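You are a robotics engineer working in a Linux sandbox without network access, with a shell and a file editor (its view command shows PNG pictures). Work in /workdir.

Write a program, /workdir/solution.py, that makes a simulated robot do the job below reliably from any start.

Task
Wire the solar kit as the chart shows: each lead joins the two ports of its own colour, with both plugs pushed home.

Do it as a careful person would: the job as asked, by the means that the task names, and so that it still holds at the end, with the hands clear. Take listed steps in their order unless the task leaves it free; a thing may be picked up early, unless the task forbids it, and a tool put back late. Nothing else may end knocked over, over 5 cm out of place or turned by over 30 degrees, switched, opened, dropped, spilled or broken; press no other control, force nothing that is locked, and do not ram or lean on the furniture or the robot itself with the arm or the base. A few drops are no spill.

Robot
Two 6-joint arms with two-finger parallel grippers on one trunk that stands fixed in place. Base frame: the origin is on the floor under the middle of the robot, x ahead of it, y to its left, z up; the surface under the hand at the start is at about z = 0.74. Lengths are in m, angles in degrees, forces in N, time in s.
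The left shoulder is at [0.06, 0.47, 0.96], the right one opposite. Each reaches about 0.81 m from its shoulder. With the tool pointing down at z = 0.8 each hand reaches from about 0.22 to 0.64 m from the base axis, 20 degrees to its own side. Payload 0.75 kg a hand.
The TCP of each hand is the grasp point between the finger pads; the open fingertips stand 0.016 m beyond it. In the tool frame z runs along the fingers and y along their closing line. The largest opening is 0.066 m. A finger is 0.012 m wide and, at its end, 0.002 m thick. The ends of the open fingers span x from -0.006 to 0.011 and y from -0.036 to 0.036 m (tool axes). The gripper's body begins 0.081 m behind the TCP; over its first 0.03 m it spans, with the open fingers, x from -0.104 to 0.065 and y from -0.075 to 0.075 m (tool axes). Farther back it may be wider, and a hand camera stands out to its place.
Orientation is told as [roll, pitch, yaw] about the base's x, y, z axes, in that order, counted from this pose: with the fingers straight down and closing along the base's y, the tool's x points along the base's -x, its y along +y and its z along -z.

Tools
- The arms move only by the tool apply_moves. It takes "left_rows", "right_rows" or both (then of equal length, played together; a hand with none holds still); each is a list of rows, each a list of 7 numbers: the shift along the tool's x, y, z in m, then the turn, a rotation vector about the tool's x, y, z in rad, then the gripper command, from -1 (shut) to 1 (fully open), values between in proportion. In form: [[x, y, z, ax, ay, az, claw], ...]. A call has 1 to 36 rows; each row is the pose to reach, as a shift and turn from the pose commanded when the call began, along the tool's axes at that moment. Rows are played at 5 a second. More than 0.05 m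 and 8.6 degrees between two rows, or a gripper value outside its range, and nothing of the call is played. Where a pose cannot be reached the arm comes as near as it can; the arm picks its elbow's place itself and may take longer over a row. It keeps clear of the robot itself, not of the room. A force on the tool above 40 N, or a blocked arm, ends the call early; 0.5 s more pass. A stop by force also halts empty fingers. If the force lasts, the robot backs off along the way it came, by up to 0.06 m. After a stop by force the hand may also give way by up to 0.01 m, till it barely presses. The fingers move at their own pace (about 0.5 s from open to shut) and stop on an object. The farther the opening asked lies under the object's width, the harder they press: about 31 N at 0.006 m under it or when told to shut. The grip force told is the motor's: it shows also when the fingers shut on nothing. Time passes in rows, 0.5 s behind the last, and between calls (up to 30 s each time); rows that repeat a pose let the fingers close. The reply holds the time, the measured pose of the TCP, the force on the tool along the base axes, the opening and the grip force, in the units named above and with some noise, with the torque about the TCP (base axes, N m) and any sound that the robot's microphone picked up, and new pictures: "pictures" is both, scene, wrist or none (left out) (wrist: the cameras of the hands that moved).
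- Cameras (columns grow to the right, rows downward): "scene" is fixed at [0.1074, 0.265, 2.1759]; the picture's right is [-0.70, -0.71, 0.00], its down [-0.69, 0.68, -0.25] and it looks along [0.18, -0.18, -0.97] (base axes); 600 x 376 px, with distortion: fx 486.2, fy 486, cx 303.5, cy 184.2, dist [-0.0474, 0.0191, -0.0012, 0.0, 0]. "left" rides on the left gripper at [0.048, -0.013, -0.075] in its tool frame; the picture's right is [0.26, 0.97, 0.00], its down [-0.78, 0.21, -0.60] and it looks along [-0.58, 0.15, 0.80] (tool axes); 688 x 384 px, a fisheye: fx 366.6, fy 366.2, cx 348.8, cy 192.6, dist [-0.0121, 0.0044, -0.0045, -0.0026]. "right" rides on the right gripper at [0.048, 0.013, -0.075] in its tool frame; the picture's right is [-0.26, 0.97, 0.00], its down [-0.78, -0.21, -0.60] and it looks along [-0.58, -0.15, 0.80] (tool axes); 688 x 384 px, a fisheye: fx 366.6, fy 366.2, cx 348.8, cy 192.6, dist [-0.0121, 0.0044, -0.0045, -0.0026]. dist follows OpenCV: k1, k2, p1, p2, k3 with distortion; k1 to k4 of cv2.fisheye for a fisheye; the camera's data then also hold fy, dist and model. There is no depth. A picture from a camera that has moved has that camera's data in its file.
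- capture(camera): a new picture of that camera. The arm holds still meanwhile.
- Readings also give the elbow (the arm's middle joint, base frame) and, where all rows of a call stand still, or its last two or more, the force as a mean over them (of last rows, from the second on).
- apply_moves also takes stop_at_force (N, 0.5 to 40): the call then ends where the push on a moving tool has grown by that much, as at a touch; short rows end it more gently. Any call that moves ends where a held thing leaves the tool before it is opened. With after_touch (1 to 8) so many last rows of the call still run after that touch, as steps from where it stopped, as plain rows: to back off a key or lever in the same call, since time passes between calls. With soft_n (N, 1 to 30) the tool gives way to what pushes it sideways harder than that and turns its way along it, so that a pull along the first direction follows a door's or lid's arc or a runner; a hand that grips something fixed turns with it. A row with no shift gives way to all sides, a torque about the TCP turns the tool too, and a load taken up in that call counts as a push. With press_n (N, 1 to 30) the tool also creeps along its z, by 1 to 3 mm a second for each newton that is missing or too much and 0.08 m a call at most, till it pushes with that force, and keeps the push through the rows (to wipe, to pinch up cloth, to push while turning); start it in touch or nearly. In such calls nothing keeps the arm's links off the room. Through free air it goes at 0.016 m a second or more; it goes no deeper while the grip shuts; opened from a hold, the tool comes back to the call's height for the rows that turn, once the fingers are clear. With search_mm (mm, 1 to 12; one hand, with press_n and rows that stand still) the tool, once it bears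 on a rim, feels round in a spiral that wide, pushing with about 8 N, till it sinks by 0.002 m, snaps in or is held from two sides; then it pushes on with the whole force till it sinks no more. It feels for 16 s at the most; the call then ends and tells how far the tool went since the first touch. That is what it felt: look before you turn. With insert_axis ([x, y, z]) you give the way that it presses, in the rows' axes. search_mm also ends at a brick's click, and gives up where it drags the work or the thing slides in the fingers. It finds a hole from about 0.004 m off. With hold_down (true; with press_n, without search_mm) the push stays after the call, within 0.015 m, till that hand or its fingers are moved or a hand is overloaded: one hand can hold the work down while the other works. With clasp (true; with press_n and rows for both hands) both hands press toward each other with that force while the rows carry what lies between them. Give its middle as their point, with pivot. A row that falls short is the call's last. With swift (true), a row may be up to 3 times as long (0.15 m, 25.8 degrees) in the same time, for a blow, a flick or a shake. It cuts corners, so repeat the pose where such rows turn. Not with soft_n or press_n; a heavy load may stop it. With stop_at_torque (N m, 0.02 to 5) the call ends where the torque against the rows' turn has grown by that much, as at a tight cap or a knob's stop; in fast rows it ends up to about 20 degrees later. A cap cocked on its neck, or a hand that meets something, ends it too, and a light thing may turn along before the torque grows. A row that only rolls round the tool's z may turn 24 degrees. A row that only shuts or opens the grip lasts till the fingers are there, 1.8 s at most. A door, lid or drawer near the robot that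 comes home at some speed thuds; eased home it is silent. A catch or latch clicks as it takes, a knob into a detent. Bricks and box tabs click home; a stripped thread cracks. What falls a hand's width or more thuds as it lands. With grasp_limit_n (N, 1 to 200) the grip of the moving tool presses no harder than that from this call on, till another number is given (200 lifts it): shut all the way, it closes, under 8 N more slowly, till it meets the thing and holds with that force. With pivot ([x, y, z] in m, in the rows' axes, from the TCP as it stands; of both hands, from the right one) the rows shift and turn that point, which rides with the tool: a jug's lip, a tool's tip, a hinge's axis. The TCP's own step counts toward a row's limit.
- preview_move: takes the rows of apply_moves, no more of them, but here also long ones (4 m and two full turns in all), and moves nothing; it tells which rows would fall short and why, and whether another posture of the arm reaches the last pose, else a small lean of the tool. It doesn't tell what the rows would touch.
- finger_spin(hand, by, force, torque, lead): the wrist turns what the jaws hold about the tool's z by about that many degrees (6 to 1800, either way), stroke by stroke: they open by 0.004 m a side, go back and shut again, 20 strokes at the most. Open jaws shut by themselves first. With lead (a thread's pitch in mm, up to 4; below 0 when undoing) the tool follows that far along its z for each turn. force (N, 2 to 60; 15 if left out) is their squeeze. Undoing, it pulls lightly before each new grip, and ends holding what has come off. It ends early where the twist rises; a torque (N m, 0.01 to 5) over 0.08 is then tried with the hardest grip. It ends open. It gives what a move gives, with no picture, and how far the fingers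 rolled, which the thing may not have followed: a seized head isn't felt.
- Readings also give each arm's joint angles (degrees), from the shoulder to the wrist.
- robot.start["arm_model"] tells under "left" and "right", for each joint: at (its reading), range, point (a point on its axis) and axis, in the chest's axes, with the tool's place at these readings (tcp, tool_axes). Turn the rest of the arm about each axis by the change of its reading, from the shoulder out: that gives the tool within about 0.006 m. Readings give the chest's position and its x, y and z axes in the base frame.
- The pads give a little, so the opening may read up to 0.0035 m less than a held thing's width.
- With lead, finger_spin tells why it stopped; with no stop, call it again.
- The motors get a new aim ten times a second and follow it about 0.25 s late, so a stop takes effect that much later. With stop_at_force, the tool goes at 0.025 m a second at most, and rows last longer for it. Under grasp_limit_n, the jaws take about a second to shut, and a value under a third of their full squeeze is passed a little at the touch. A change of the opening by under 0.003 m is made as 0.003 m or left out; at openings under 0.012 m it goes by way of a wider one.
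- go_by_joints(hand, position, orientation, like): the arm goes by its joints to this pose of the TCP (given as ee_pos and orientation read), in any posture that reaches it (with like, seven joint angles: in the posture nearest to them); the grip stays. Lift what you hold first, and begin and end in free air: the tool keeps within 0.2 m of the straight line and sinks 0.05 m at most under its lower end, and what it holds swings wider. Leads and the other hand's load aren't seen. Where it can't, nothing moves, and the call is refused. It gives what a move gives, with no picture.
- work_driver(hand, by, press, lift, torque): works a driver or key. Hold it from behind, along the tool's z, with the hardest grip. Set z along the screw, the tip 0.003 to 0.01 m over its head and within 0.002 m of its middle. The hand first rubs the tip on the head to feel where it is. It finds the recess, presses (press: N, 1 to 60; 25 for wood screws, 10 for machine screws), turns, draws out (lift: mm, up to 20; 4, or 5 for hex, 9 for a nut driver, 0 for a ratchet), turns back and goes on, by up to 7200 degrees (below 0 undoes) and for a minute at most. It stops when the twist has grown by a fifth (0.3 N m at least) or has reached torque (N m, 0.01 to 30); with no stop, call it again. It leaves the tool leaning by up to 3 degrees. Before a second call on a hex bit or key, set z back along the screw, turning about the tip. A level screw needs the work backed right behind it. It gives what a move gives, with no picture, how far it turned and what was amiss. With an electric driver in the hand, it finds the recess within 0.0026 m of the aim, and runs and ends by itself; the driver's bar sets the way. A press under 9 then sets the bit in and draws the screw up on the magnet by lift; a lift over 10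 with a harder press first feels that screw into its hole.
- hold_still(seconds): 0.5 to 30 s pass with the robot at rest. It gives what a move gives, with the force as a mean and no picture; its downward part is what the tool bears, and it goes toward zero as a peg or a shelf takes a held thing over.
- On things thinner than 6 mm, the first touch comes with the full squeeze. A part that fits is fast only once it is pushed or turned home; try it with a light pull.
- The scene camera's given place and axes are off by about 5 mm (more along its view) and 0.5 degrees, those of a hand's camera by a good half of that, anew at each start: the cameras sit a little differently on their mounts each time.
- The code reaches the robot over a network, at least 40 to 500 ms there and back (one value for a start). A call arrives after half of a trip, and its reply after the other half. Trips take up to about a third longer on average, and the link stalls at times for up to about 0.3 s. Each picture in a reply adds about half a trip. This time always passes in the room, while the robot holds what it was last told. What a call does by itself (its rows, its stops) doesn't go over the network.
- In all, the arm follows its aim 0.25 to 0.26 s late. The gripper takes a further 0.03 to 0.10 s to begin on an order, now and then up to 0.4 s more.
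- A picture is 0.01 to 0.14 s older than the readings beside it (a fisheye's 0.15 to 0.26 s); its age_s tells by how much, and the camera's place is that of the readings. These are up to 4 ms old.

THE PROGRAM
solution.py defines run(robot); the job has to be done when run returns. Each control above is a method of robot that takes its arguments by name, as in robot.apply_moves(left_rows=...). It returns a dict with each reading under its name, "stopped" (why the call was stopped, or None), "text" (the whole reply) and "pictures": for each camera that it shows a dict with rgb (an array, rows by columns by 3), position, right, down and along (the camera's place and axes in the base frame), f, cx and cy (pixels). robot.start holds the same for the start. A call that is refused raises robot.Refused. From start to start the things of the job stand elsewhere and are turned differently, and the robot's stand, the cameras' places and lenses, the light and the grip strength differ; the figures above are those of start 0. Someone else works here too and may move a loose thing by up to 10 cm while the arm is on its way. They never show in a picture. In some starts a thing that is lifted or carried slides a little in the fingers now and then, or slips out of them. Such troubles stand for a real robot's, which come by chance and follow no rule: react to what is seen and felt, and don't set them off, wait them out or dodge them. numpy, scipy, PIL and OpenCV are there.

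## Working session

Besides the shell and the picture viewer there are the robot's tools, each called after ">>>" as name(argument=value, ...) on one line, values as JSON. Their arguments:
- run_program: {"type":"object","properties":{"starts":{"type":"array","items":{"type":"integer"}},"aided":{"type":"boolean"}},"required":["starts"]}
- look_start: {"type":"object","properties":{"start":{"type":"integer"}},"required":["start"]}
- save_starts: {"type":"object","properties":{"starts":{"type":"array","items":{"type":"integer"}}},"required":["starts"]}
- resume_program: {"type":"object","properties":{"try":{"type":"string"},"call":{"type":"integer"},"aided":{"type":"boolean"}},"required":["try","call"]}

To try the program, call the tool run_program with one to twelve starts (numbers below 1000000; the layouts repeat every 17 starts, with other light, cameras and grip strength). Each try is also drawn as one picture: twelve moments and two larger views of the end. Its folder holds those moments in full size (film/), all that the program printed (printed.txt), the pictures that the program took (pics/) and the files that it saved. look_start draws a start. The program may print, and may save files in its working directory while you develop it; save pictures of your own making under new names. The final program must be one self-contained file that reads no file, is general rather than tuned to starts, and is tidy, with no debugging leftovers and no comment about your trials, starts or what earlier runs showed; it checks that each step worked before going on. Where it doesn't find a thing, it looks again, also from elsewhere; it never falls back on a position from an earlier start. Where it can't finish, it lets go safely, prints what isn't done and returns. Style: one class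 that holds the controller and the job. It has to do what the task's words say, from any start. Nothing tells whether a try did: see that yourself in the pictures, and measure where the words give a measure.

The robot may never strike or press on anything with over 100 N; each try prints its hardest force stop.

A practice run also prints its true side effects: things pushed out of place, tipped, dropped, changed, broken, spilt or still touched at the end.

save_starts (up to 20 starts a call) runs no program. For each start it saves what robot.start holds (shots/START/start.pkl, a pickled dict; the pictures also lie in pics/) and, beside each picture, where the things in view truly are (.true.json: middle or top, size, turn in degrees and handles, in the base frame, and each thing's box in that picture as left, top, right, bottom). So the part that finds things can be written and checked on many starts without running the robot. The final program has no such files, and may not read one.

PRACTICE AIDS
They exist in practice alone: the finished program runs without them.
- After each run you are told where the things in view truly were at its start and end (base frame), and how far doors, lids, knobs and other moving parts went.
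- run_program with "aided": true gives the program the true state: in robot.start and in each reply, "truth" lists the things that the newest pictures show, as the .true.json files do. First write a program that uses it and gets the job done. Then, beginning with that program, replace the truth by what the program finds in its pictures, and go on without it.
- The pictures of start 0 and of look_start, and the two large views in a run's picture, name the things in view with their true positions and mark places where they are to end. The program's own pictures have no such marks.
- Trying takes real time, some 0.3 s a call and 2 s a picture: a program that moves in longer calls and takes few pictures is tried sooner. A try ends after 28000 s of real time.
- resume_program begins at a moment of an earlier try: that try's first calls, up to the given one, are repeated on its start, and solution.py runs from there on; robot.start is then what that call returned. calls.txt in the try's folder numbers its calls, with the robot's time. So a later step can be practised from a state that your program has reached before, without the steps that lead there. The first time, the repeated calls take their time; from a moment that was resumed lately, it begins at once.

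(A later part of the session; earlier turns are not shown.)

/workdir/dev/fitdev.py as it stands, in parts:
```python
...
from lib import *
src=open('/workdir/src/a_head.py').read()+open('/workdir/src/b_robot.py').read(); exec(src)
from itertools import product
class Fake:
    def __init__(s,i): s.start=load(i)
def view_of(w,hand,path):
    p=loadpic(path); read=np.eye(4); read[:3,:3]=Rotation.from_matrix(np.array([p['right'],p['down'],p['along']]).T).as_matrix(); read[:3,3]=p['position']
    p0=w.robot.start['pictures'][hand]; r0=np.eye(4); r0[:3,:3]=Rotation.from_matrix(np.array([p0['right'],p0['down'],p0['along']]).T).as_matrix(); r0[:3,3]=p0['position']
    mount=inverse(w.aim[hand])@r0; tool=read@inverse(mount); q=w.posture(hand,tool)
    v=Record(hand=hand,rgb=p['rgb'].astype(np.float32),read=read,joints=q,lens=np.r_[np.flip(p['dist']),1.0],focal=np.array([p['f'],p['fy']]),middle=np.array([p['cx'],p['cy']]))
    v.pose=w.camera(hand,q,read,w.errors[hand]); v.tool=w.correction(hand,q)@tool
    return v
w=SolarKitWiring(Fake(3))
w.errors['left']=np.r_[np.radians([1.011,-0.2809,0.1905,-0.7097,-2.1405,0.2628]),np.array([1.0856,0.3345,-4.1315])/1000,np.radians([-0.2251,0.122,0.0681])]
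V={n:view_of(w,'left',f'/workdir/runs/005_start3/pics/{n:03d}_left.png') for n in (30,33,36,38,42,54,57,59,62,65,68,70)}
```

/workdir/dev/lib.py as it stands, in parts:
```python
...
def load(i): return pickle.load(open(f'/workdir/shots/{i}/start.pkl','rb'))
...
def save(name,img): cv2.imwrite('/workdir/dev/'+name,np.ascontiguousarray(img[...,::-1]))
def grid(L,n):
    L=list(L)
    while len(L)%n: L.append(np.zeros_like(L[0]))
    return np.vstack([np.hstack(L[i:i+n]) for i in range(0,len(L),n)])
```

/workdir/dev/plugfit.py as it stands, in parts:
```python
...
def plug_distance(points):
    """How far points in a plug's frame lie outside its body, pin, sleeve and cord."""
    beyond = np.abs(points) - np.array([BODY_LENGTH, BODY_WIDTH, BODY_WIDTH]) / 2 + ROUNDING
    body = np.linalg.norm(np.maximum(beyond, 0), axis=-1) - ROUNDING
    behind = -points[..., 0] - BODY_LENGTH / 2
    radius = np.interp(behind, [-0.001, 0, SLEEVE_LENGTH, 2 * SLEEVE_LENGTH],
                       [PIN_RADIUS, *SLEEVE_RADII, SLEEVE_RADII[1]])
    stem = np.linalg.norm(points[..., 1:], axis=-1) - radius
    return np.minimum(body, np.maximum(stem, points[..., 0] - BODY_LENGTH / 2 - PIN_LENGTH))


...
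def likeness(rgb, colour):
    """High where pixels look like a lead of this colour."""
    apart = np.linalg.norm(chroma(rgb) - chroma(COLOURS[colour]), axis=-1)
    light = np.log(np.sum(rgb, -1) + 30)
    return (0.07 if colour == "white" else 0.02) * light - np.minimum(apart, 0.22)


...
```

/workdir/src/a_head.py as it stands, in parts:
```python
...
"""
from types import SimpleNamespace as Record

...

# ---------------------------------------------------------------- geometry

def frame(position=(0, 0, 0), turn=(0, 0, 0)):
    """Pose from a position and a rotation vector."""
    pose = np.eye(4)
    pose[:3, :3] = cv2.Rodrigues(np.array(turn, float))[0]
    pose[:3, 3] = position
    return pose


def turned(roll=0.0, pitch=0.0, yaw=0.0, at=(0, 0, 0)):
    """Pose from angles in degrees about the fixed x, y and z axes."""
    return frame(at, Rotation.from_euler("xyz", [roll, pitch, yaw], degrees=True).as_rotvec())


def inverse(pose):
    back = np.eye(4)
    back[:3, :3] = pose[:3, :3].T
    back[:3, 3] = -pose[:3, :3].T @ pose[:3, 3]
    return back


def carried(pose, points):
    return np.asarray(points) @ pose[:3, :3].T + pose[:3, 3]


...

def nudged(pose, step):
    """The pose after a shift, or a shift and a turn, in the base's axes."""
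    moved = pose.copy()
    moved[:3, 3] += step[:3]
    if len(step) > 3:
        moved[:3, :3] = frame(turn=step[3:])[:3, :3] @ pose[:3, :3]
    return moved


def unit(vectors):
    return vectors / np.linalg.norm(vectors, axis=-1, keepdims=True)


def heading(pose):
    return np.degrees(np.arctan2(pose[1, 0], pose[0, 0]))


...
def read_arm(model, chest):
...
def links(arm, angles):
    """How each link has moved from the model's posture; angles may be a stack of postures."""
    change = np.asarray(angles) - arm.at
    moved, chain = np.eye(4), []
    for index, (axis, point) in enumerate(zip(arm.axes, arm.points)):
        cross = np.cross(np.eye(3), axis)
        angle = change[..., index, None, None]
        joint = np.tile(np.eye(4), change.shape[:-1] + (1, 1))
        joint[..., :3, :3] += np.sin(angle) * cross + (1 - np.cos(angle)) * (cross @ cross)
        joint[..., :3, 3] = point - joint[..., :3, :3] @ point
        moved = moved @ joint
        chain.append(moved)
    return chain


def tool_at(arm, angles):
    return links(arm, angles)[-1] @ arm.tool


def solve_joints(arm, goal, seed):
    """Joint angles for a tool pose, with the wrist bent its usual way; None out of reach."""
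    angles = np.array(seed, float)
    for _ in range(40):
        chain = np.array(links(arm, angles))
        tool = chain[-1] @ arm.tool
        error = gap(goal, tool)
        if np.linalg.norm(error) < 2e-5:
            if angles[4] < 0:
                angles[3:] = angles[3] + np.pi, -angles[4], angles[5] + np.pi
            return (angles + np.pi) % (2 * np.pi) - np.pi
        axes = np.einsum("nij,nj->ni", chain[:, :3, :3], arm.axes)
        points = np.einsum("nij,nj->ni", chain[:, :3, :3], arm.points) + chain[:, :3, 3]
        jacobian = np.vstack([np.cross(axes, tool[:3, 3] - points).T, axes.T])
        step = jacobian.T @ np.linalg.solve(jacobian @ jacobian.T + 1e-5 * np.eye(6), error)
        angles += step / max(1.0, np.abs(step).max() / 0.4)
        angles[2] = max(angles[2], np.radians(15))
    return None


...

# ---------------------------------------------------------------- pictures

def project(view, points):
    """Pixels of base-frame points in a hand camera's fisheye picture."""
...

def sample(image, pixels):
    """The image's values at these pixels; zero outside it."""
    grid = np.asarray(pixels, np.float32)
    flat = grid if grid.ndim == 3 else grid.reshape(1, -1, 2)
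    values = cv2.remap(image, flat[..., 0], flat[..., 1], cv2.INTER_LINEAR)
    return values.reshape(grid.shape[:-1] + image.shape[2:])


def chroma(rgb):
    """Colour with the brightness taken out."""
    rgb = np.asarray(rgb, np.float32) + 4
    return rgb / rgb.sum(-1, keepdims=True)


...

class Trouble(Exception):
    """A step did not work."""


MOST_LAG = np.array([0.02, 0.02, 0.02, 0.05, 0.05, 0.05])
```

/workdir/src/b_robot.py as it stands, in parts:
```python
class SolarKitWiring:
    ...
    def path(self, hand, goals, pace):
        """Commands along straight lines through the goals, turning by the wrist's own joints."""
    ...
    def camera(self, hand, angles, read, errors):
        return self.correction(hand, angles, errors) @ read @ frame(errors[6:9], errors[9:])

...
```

View /workdir/dev/o.png

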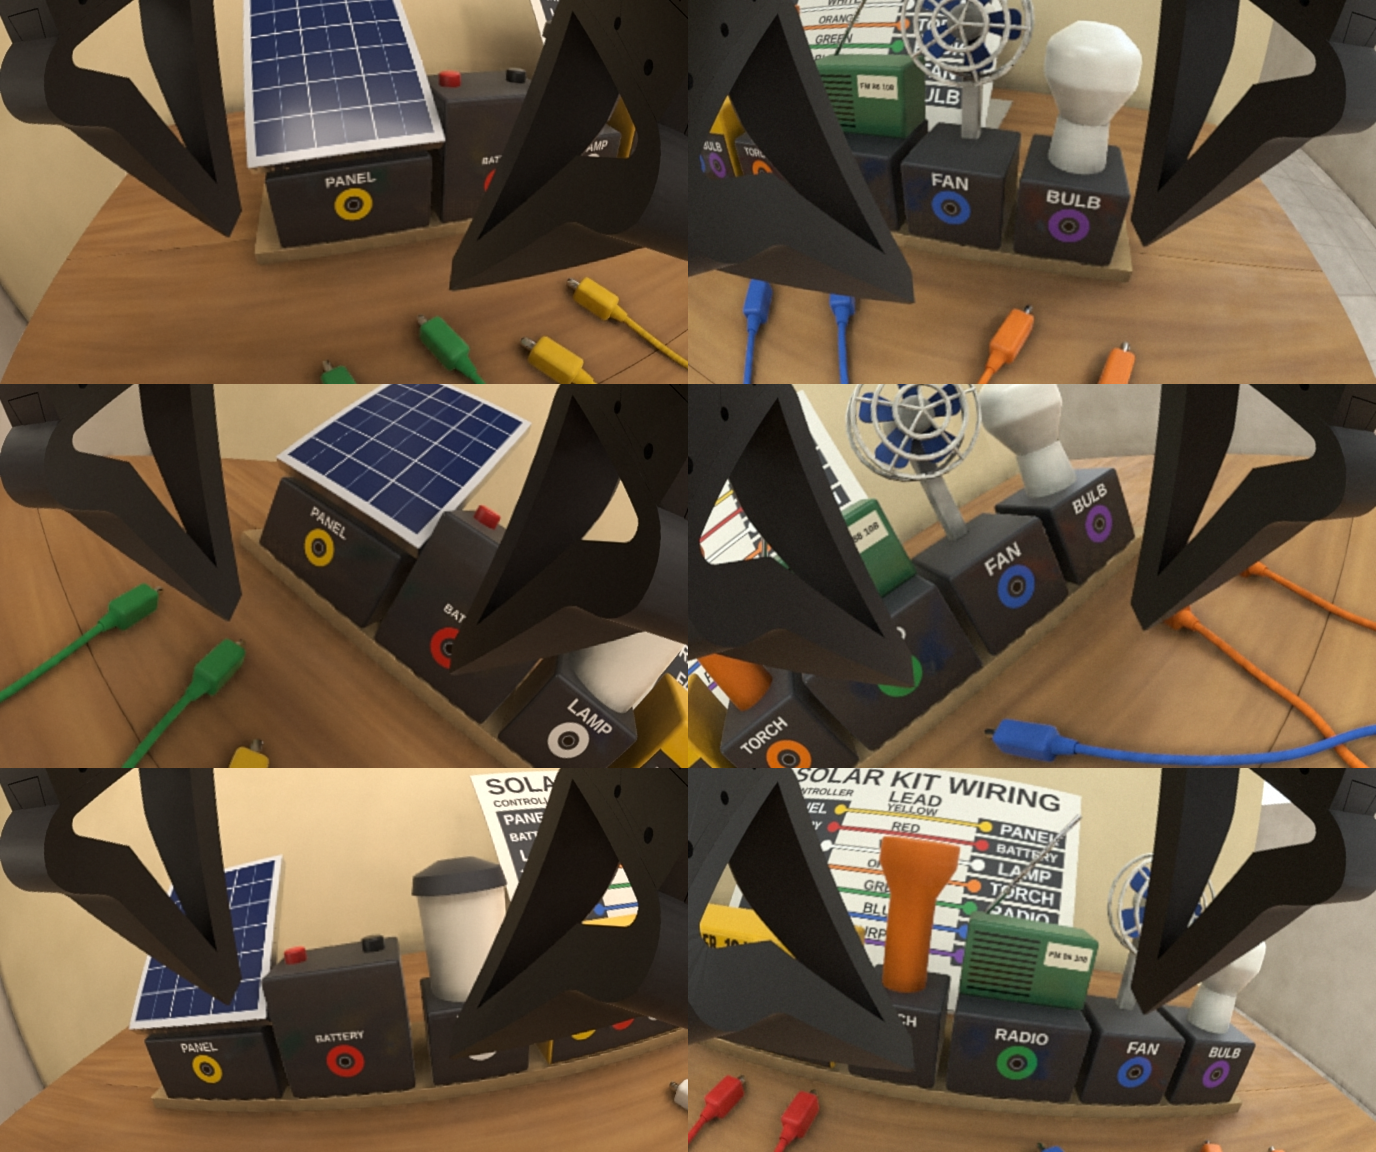

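```bash
cd /workdir && cp src/a_head.py dev/a_head_v1.py && cp src/b_robot.py dev/b_robot_v1.py && python - <<'E'
s=open('src/a_head.py').read()
# constants
a=s.index('from types import'); b=s.index('# ---------------------------------------------------------------- geometry')
s=s[:a]+'''from itertools import product
from types import SimpleNamespace as Record

import cv2
import numpy as np
from scipy import ndimage
from scipy.optimize import least_squares
from scipy.spatial.transform import Rotation

HANDS = ("left", "right")
SIDE = {"left": 1, "right": -1}
JOINTS = [0, 1, 3, 4, 5, 6]
FINGERS_DOWN = np.diag([-1.0, 1.0, -1.0, 1.0])
FULL_OPENING = 0.066
MOST_LAG = np.array([0.02, 0.02, 0.02, 0.05, 0.05, 0.05])

# The kit's parts (m). A plug's frame lies in the middle of its body, with x toward the pin.
TABLE = 0.74
PORT_HEIGHT = 0.042
RING_RADIUS = 0.0127
BODY = np.array([0.015, 0.007, 0.007])
ROUNDING = 0.0025
PIN_LENGTH, PIN_RADIUS = 0.010, 0.0024
SLEEVE_LENGTH, SLEEVE_RADII = 0.010, (0.0045, 0.0032)
LYING = TABLE + BODY[2]
WOOD = (167, 121, 75)
COLOURS = {
    "yellow": (200, 156, 28), "red": (175, 48, 38), "white": (205, 196, 182),
    "orange": (195, 97, 32), "green": (52, 122, 59), "blue": (58, 88, 150),
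    "purple": (108, 56, 130),
}


class Trouble(Exception):
    """A step did not work."""


'''+s[b:]
s=s[:s.index('\n\nclass Trouble(Exception):\n    """A step did not work."""\n\n\nMOST_LAG')]
# kinematics
a=s.index('def solve_joints'); b=s.index('# ---------------------------------------------------------------- pictures')
s=s[:a]+'''def solve_joints(arm, goals):
    """Joint angles for a tool pose or a stack of them, elbow up; NaN where out of reach."""
    motion = goals @ inverse(arm.tool)
    shoulder, elbow, wrist = arm.points[[1, 2, 4]]
    upper, fore = np.linalg.norm([elbow - shoulder, wrist - elbow], axis=1)
    centre = (motion @ np.r_[wrist, 1])[..., :3] - shoulder
    angles = np.tile(arm.at, centre.shape[:-1] + (1,))

    def before(joint, vectors):
        return np.einsum("...ij,...i->...j", links(arm, angles)[joint - 1][..., :3, :3], vectors)

    def bent(joint, vector):
        return swivel(arm.axes[joint], angles[..., joint] - arm.at[joint]) @ vector

    angles[..., 0] += angle_about(arm.axes[0], wrist - shoulder, centre)
    cosine = ((centre ** 2).sum(-1) - upper ** 2 - fore ** 2) / (2 * upper * fore)
    angles[..., 2] += np.arccos(np.where(np.abs(cosine) < 1, cosine, np.nan))
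    angles[..., 2] -= angle_about(arm.axes[2], elbow - shoulder, wrist - elbow)
    angles[..., 1] += angle_about(arm.axes[1], elbow - shoulder + bent(2, wrist - elbow),
                                  before(1, centre))
    pointing = before(3, motion[..., :3, :3] @ arm.axes[5])
    angles[..., 4] = np.arccos(np.clip(pointing @ arm.axes[3], -1, 1))
    angles[..., 3] += angle_about(arm.axes[3], bent(4, arm.axes[5]), pointing)
    angles[..., 5] += angle_about(arm.axes[5], arm.axes[4],
                                  before(5, motion[..., :3, :3] @ arm.axes[4]))
    return (angles + np.pi) % (2 * np.pi) - np.pi


def joint_margin(arm, angles):
    """Degrees left to the nearest joint stop, stretched elbow or straight wrist."""
    lowest = np.maximum(arm.range[:, 0], np.radians([-180, -180, 25, -180, 5, -180]))
    margin = np.minimum(angles - lowest, arm.range[:, 1] - angles).min(-1)
    return np.nan_to_num(np.degrees(margin), nan=-180)


'''+s[b:]
s=s.replace('''        cross = np.cross(np.eye(3), axis)
        angle = change[..., index, None, None]
        joint = np.tile(np.eye(4), change.shape[:-1] + (1, 1))
        joint[..., :3, :3] += np.sin(angle) * cross + (1 - np.cos(angle)) * (cross @ cross)
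''','''        joint = np.tile(np.eye(4), change.shape[:-1] + (1, 1))
        joint[..., :3, :3] = swivel(axis, change[..., index])
''')
s=s.replace('''def heading(pose):''','''def swivel(axis, angles):
    """Rotation matrices about one axis."""
    cross, angle = np.cross(np.eye(3), axis), np.asarray(angles)[..., None, None]
    return np.eye(3) + np.sin(angle) * cross + (1 - np.cos(angle)) * (cross @ cross)


def angle_about(axis, first, second):
    return np.arctan2(np.cross(first, second) @ axis,
                      (first * second).sum(-1) - (first @ axis) * (second @ axis))


def heading(pose):''')
open('src/a_head.py','w').write(s)
E
cat > src/a_plug.py <<'E'


# ---------------------------------------------------------------- plugs in pictures

def plug_distance(points):
    """How far points in a plug's frame lie outside its body, pin, sleeve and cord."""
    body = np.linalg.norm(np.maximum(np.abs(points) - BODY + ROUNDING, 0), axis=-1) - ROUNDING
    radius = np.interp(-points[..., 0] - BODY[0], [-0.001, 0, SLEEVE_LENGTH],
                       [PIN_RADIUS, *SLEEVE_RADII])
    stem = np.linalg.norm(points[..., 1:], axis=-1) - radius
    return np.minimum(body, np.maximum(stem, points[..., 0] - BODY[0] - PIN_LENGTH))


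def plug_edges():
    """The rounded edges of body and sleeve, as middles, directions and radii."""
    edges = [(np.insert(signs, axis, share) * (BODY - ROUNDING), np.eye(3)[axis], ROUNDING)
             for axis, count in enumerate((10, 6, 6)) for signs in product((-1.0, 1.0), repeat=2)
             for share in np.linspace(-1, 1, count)]
    edges += [((-BODY[0] - share * SLEEVE_LENGTH, 0, 0), np.eye(3)[0],
               np.interp(share, (0, 1), SLEEVE_RADII)) for share in np.linspace(0.25, 0.9, 4)]
    return [np.array(column) for column in zip(*edges * 2)]


PLUG_EDGES = plug_edges()


def plug_outline(eye):
    """Points on a plug's outline and their normals, for an eye; all in the plug's frame."""
    middles, along, radii = PLUG_EDGES
    normals = unit(np.cross(middles - eye, along))
    normals[len(normals) // 2:] *= -1
    points = middles + radii[:, None] * normals
    past = unit(points - eye)[:, None] * np.linspace(-0.05, 0.05, 41)[:, None]
    free = plug_distance(past + (points + 0.0007 * normals)[:, None]).min(1) > 0.0005
    return points[free], normals[free]


def likeness(rgb, colour):
    """High where pixels look like a lead of this colour."""
    apart = np.linalg.norm(chroma(rgb) - chroma(COLOURS[colour]), axis=-1)
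    light = np.log(rgb.sum(-1) + 30)
    return (0.07 if colour == "white" else 0.02) * light - np.minimum(apart, 0.22)


def fit_plug(view, colour, guess, doubt, reach=0.004):
    """Fit a plug's outline to a picture, from a guess with this doubt in its own axes.

    The score is the share of the outline that lies on an edge of the plug's colour."""
    if colour not in view.likeness:
        view.likeness[colour] = likeness(view.smooth, colour)
    image, change = view.likeness[colour], np.zeros(6)
    for wide in reach * np.array([1, 0.7, 0.5, 0.35, 0.25, 0.25]):
        pose = guess @ frame(change[:3], change[3:])
        eye = carried(inverse(pose), view.pose[:3, 3])
        points, normals = plug_outline(eye)
        pixel = np.linalg.norm(eye) / view.focal[0]
        steps = np.arange(-wide - 3 * pixel, wide + 3 * pixel, pixel / 3)
        pixels = project(view, carried(pose, points[:, None] + steps[:, None] * normals[:, None]))
        fall = -7.5 * ndimage.gaussian_filter1d(sample(image, pixels), 3, order=1, mode="nearest")
        best = (fall * np.exp(-0.5 * (steps / (1.2 * wide)) ** 2)).argmax(1)
        weight = np.clip(fall[np.arange(len(best)), best] / 0.03, 0, 1)
        weight *= in_picture(view, pixels).all(1)
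        slopes = np.c_[normals, np.cross(points, normals)]
        step, noise = np.zeros(6), max(1.4 * pixel, 0.0003)
        for _ in range(8):
            error = steps[best] - slopes @ step
            trust = slopes.T * weight / (1 + (error / max(wide / 3, noise / 2)) ** 2) / noise ** 2
            step = np.linalg.solve(trust @ slopes + np.diag(doubt ** -2.0),
                                   trust @ steps[best] - change / doubt ** 2)
        change += step
    agrees = weight * (np.abs(error) < max(1.5 * pixel, 0.0005))
    return Record(colour=colour, pose=guess @ frame(change[:3], change[3:]), score=agrees.mean())


def lead_pixels(view):
    """For each pixel the index of the lead colour that it shows, or -1."""
    rgb = view.smooth
    tint = chroma(rgb)
    plain = rgb[np.linalg.norm(tint - chroma(WOOD), axis=-1) < 0.07]
    wood = np.median(plain, 0) if len(plain) > 2000 else np.array(WOOD)
    apart = np.stack([np.linalg.norm(tint - chroma(colour), axis=-1)
                      for colour in (wood, *COLOURS.values())], -1)
    labels = apart.argmin(-1) - 1
    dim = np.where(labels == list(COLOURS).index("white"), rgb[..., 2] < 1.2 * wood[2],
                   rgb.max(-1) < 0.25 * wood[0])
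    labels[dim] = -1
    return labels.astype(np.float32)


def labels_at(view, points):
    """The lead colours that a picture shows at these places; -1 for none, NaN outside it."""
    pixels = project(view, points)
    inside = in_picture(view, pixels)
    column, row = np.moveaxis(np.where(inside[..., None], pixels.round(), 0).astype(int), -1, 0)
    return np.where(inside, view.labels[row, column], np.nan)


def find_plugs(view, kit_front):
    """The plugs that lie on the table near the camera."""
    eye = view.pose[:3, 3]
    places = np.stack(np.meshgrid(np.arange(0.17, kit_front - 0.018, 0.002),
                                  np.arange(-0.3, 0.3, 0.002) + eye[1], [LYING]), -1)[:, :, 0]
    labels = labels_at(view, places)
    steep = np.linalg.norm(places - eye, axis=-1) < 2.2 * (eye[2] - TABLE)
    within = [(x, y, 0.002, 1.0) for x in (-0.012, -0.004, 0.004, 0.012) for y in (-0.005, 0.005)]
    within += [(x, 0, z, 1.2) for x, z in ((-0.020, 0), (-0.025, 0), (-0.030, -0.001))]
    around = [(x, y, 0, -0.6) for x in (-0.026, -0.010, 0.010) for y in (-0.014, 0.014)]
    around += [(0.026, y, 0, -1.0) for y in (-0.004, 0, 0.004)]
    probes, worth = np.split(np.array(within + around), [3], axis=1)
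    yaws = np.arange(0, 360, 10)
    probes = np.array([carried(turned(yaw=yaw), probes) for yaw in yaws])
    doubt = np.r_[0.005, 0.005, 0.001, np.radians([2, 2, 15])]
    plugs = []
    for index, colour in enumerate(COLOURS):
        middles = places[ndimage.binary_erosion(labels == index, np.ones((4, 4))) & steep]
        middles = middles[::1 + len(middles) // 600]
        match = (labels_at(view, middles[:, None, None] + probes) == index) @ worth[:, 0]
        for _ in range(4):
            if not match.size or match.max() < 7:
                break
            place, turn = np.unravel_index(match.argmax(), match.shape)
            plug = fit_plug(view, colour, turned(yaw=yaws[turn], at=middles[place]), doubt)
            match[np.linalg.norm(middles - middles[place], axis=1) < 0.012] = 0
            if plug.score > 0.55 and all(distance(plug.pose, other.pose) > 0.012 for other in plugs):
                plugs.append(plug)
    return plugs
E
python - <<'E'
s=open('/workdir/src/a_head.py').read()
s=s.replace('''def sample(image, pixels):''','''def in_picture(view, pixels):
    return ((pixels > 1) & (pixels < np.flip(view.rgb.shape[:2]) - 2)).all(-1)


def sample(image, pixels):''')
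s=s.replace('''def nudged(''','''def distance(first, second):
    return np.linalg.norm(first[:3, 3] - second[:3, 3])


def nudged(''')
open('/workdir/src/a_head.py','w').write(s)
E
cat > dev/env.py <<'E'
import sys,time,glob; sys.path.insert(0,'/workdir/dev')
from lib import *
exec(''.join(open(f).read() for f in sorted(glob.glob('/workdir/src/[ab]_*.py'))))
np.set_printoptions(suppress=True,precision=2,linewidth=220)
class Fake:
    def __init__(s,i): s.start=load(i)
def raw_view(p,pose=None):
    read=np.eye(4); read[:3,:3]=Rotation.from_matrix(np.array([p['right'],p['down'],p['along']]).T).as_matrix(); read[:3,3]=p['position']
    v=Record(rgb=np.asarray(p['rgb'],np.float32),pose=read if pose is None else pose,lens=np.r_[np.flip(p['dist']),1.0],focal=np.array([p['f'],p['fy']]),middle=np.array([p['cx'],p['cy']]),likeness={})
    v.smooth=cv2.GaussianBlur(v.rgb,(0,0),0.7); v.labels=lead_pixels(v); return v
def overlay(im,view,fit,M=np.eye(3)[:2],col=(0,255,255),r=3):
    eye=carried(inverse(fit.pose),view.pose[:3,3]); pts,_=plug_outline(eye); uv=project(view,carried(fit.pose,pts))
    T=lambda p:tuple(np.round((M@np.r_[p,1])*4).astype(int))
    for p in uv: cv2.circle(im,T(p),r,col,-1,cv2.LINE_AA,2)
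    cv2.circle(im,T(project(view,carried(fit.pose,(BODY[0]+PIN_LENGTH,0,0)))),10,(255,0,255),1,cv2.LINE_AA,2)
def draw(view,fit,size=300,text='',wide=0.033):
    c=project(view,fit.pose[:3,3]); span=wide/distance(fit.pose,view.pose)*view.focal[0]; k=size/2/span
    M=np.array([[-k,0,size/2+k*c[0]],[0,-k,size/2+k*c[1]]]); im=cv2.warpAffine(view.rgb,M,(size,size),flags=cv2.INTER_CUBIC).clip(0,255).astype(np.uint8)
    overlay(im,view,fit,M); cv2.putText(im,'%s %.2f'%(text,fit.score),(4,14),0,0.45,(255,255,255),1,cv2.LINE_AA); return im
def label_image(view):
    pal=np.array(list(COLOURS.values())+[(0,0,0)],np.uint8); return pal[view.labels.astype(int)]
E
cd dev && cat > t.py <<'E'
exec(open('env.py').read())
s=load(3); chest=np.array(s['chest position'])
for hand in HANDS:
    arm=read_arm(s['arm_model'][hand],chest)
    q=np.radians(np.random.uniform([-40,-20,40,-170,6,-170],[80,65,140,170,110,170],(2000,6)))
    t=time.time(); r=solve_joints(arm,tool_at(arm,q)); print(time.time()-t,np.degrees(np.abs(r-q).max(0)),np.abs(tool_at(arm,r)-tool_at(arm,q)).max()*1000)
    t=time.time(); r=solve_joints(arm,tool_at(arm,q[0])); print(time.time()-t,r.shape)
L=[]
for i in (0,4,8,13):
  for hand in ('left',) if i%8 else ('right',):
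    t=time.time(); v=raw_view(load(i)['pictures'][hand]); t1=time.time(); P=find_plugs(v,0.56); print(i,hand,t1-t,time.time()-t1,[(p.colour,round(p.score,2)) for p in P])
    im=v.rgb.astype(np.uint8).copy()
    for p in P: overlay(im,v,p,r=2)
    L+=[im[::-1,::-1],label_image(v)[::-1,::-1]]
save('o.png',grid(L,2))
E
python t.py
```

```text
0.011852502822875977 [0.07 0.03 0.07 0.25 0.03 0.26] 0.18080930586877875
0.0011658668518066406 (6,)
0.011246681213378906 [0.08 0.01 0.03 0.09 0.03 0.11] 0.11742298690742281
0.0011527538299560547 (6,)
0 right 0.10472393035888672 0.2517063617706299 [('red', np.float32(1.0)), ('red', np.float32(1.0)), ('red', np.float32(0.61)), ('white', np.float32(1.0)), ('white', np.float32(0.65)), ('orange', np.float32(0.99)), ('orange', np.float32(1.0)), ('blue', np.float32(0.76)), ('blue', np.float32(1.0)), ('purple', np.float32(1.0)), ('purple', np.float32(1.0))]
4 left 0.10189700126647949 0.24473261833190918 [('yellow', np.float32(1.0)), ('yellow', np.float32(0.99)), ('red', np.float32(1.0)), ('red', np.float32(0.58)), ('white', np.float32(1.0)), ('white', np.float32(1.0)), ('white', np.float32(0.71)), ('white', np.float32(0.75)), ('green', np.float32(1.0)), ('green', np.float32(0.9)), ('purple', np.float32(0.62))]
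8 right 0.08800792694091797 0.16669917106628418 [('red', np.float32(1.0)), ('red', np.float32(1.0)), ('white', np.float32(1.0)), ('white', np.float32(1.0)), ('white', np.float32(0.64)), ('blue', np.float32(1.0)), ('blue', np.float32(1.0)), ('blue', np.float32(0.77))]
13 left 0.08359313011169434 0.2361288070678711 [('yellow', np.float32(1.0)), ('yellow', np.float32(1.0)), ('red', np.float32(1.0)), ('white', np.float32(1.0)), ('white', np.float32(0.7)), ('green', np.float32(1.0)), ('green', np.float32(1.0)), ('green', np.float32(0.63)), ('purple', np.float32(1.0)), ('purple', np.float32(0.81))]
```

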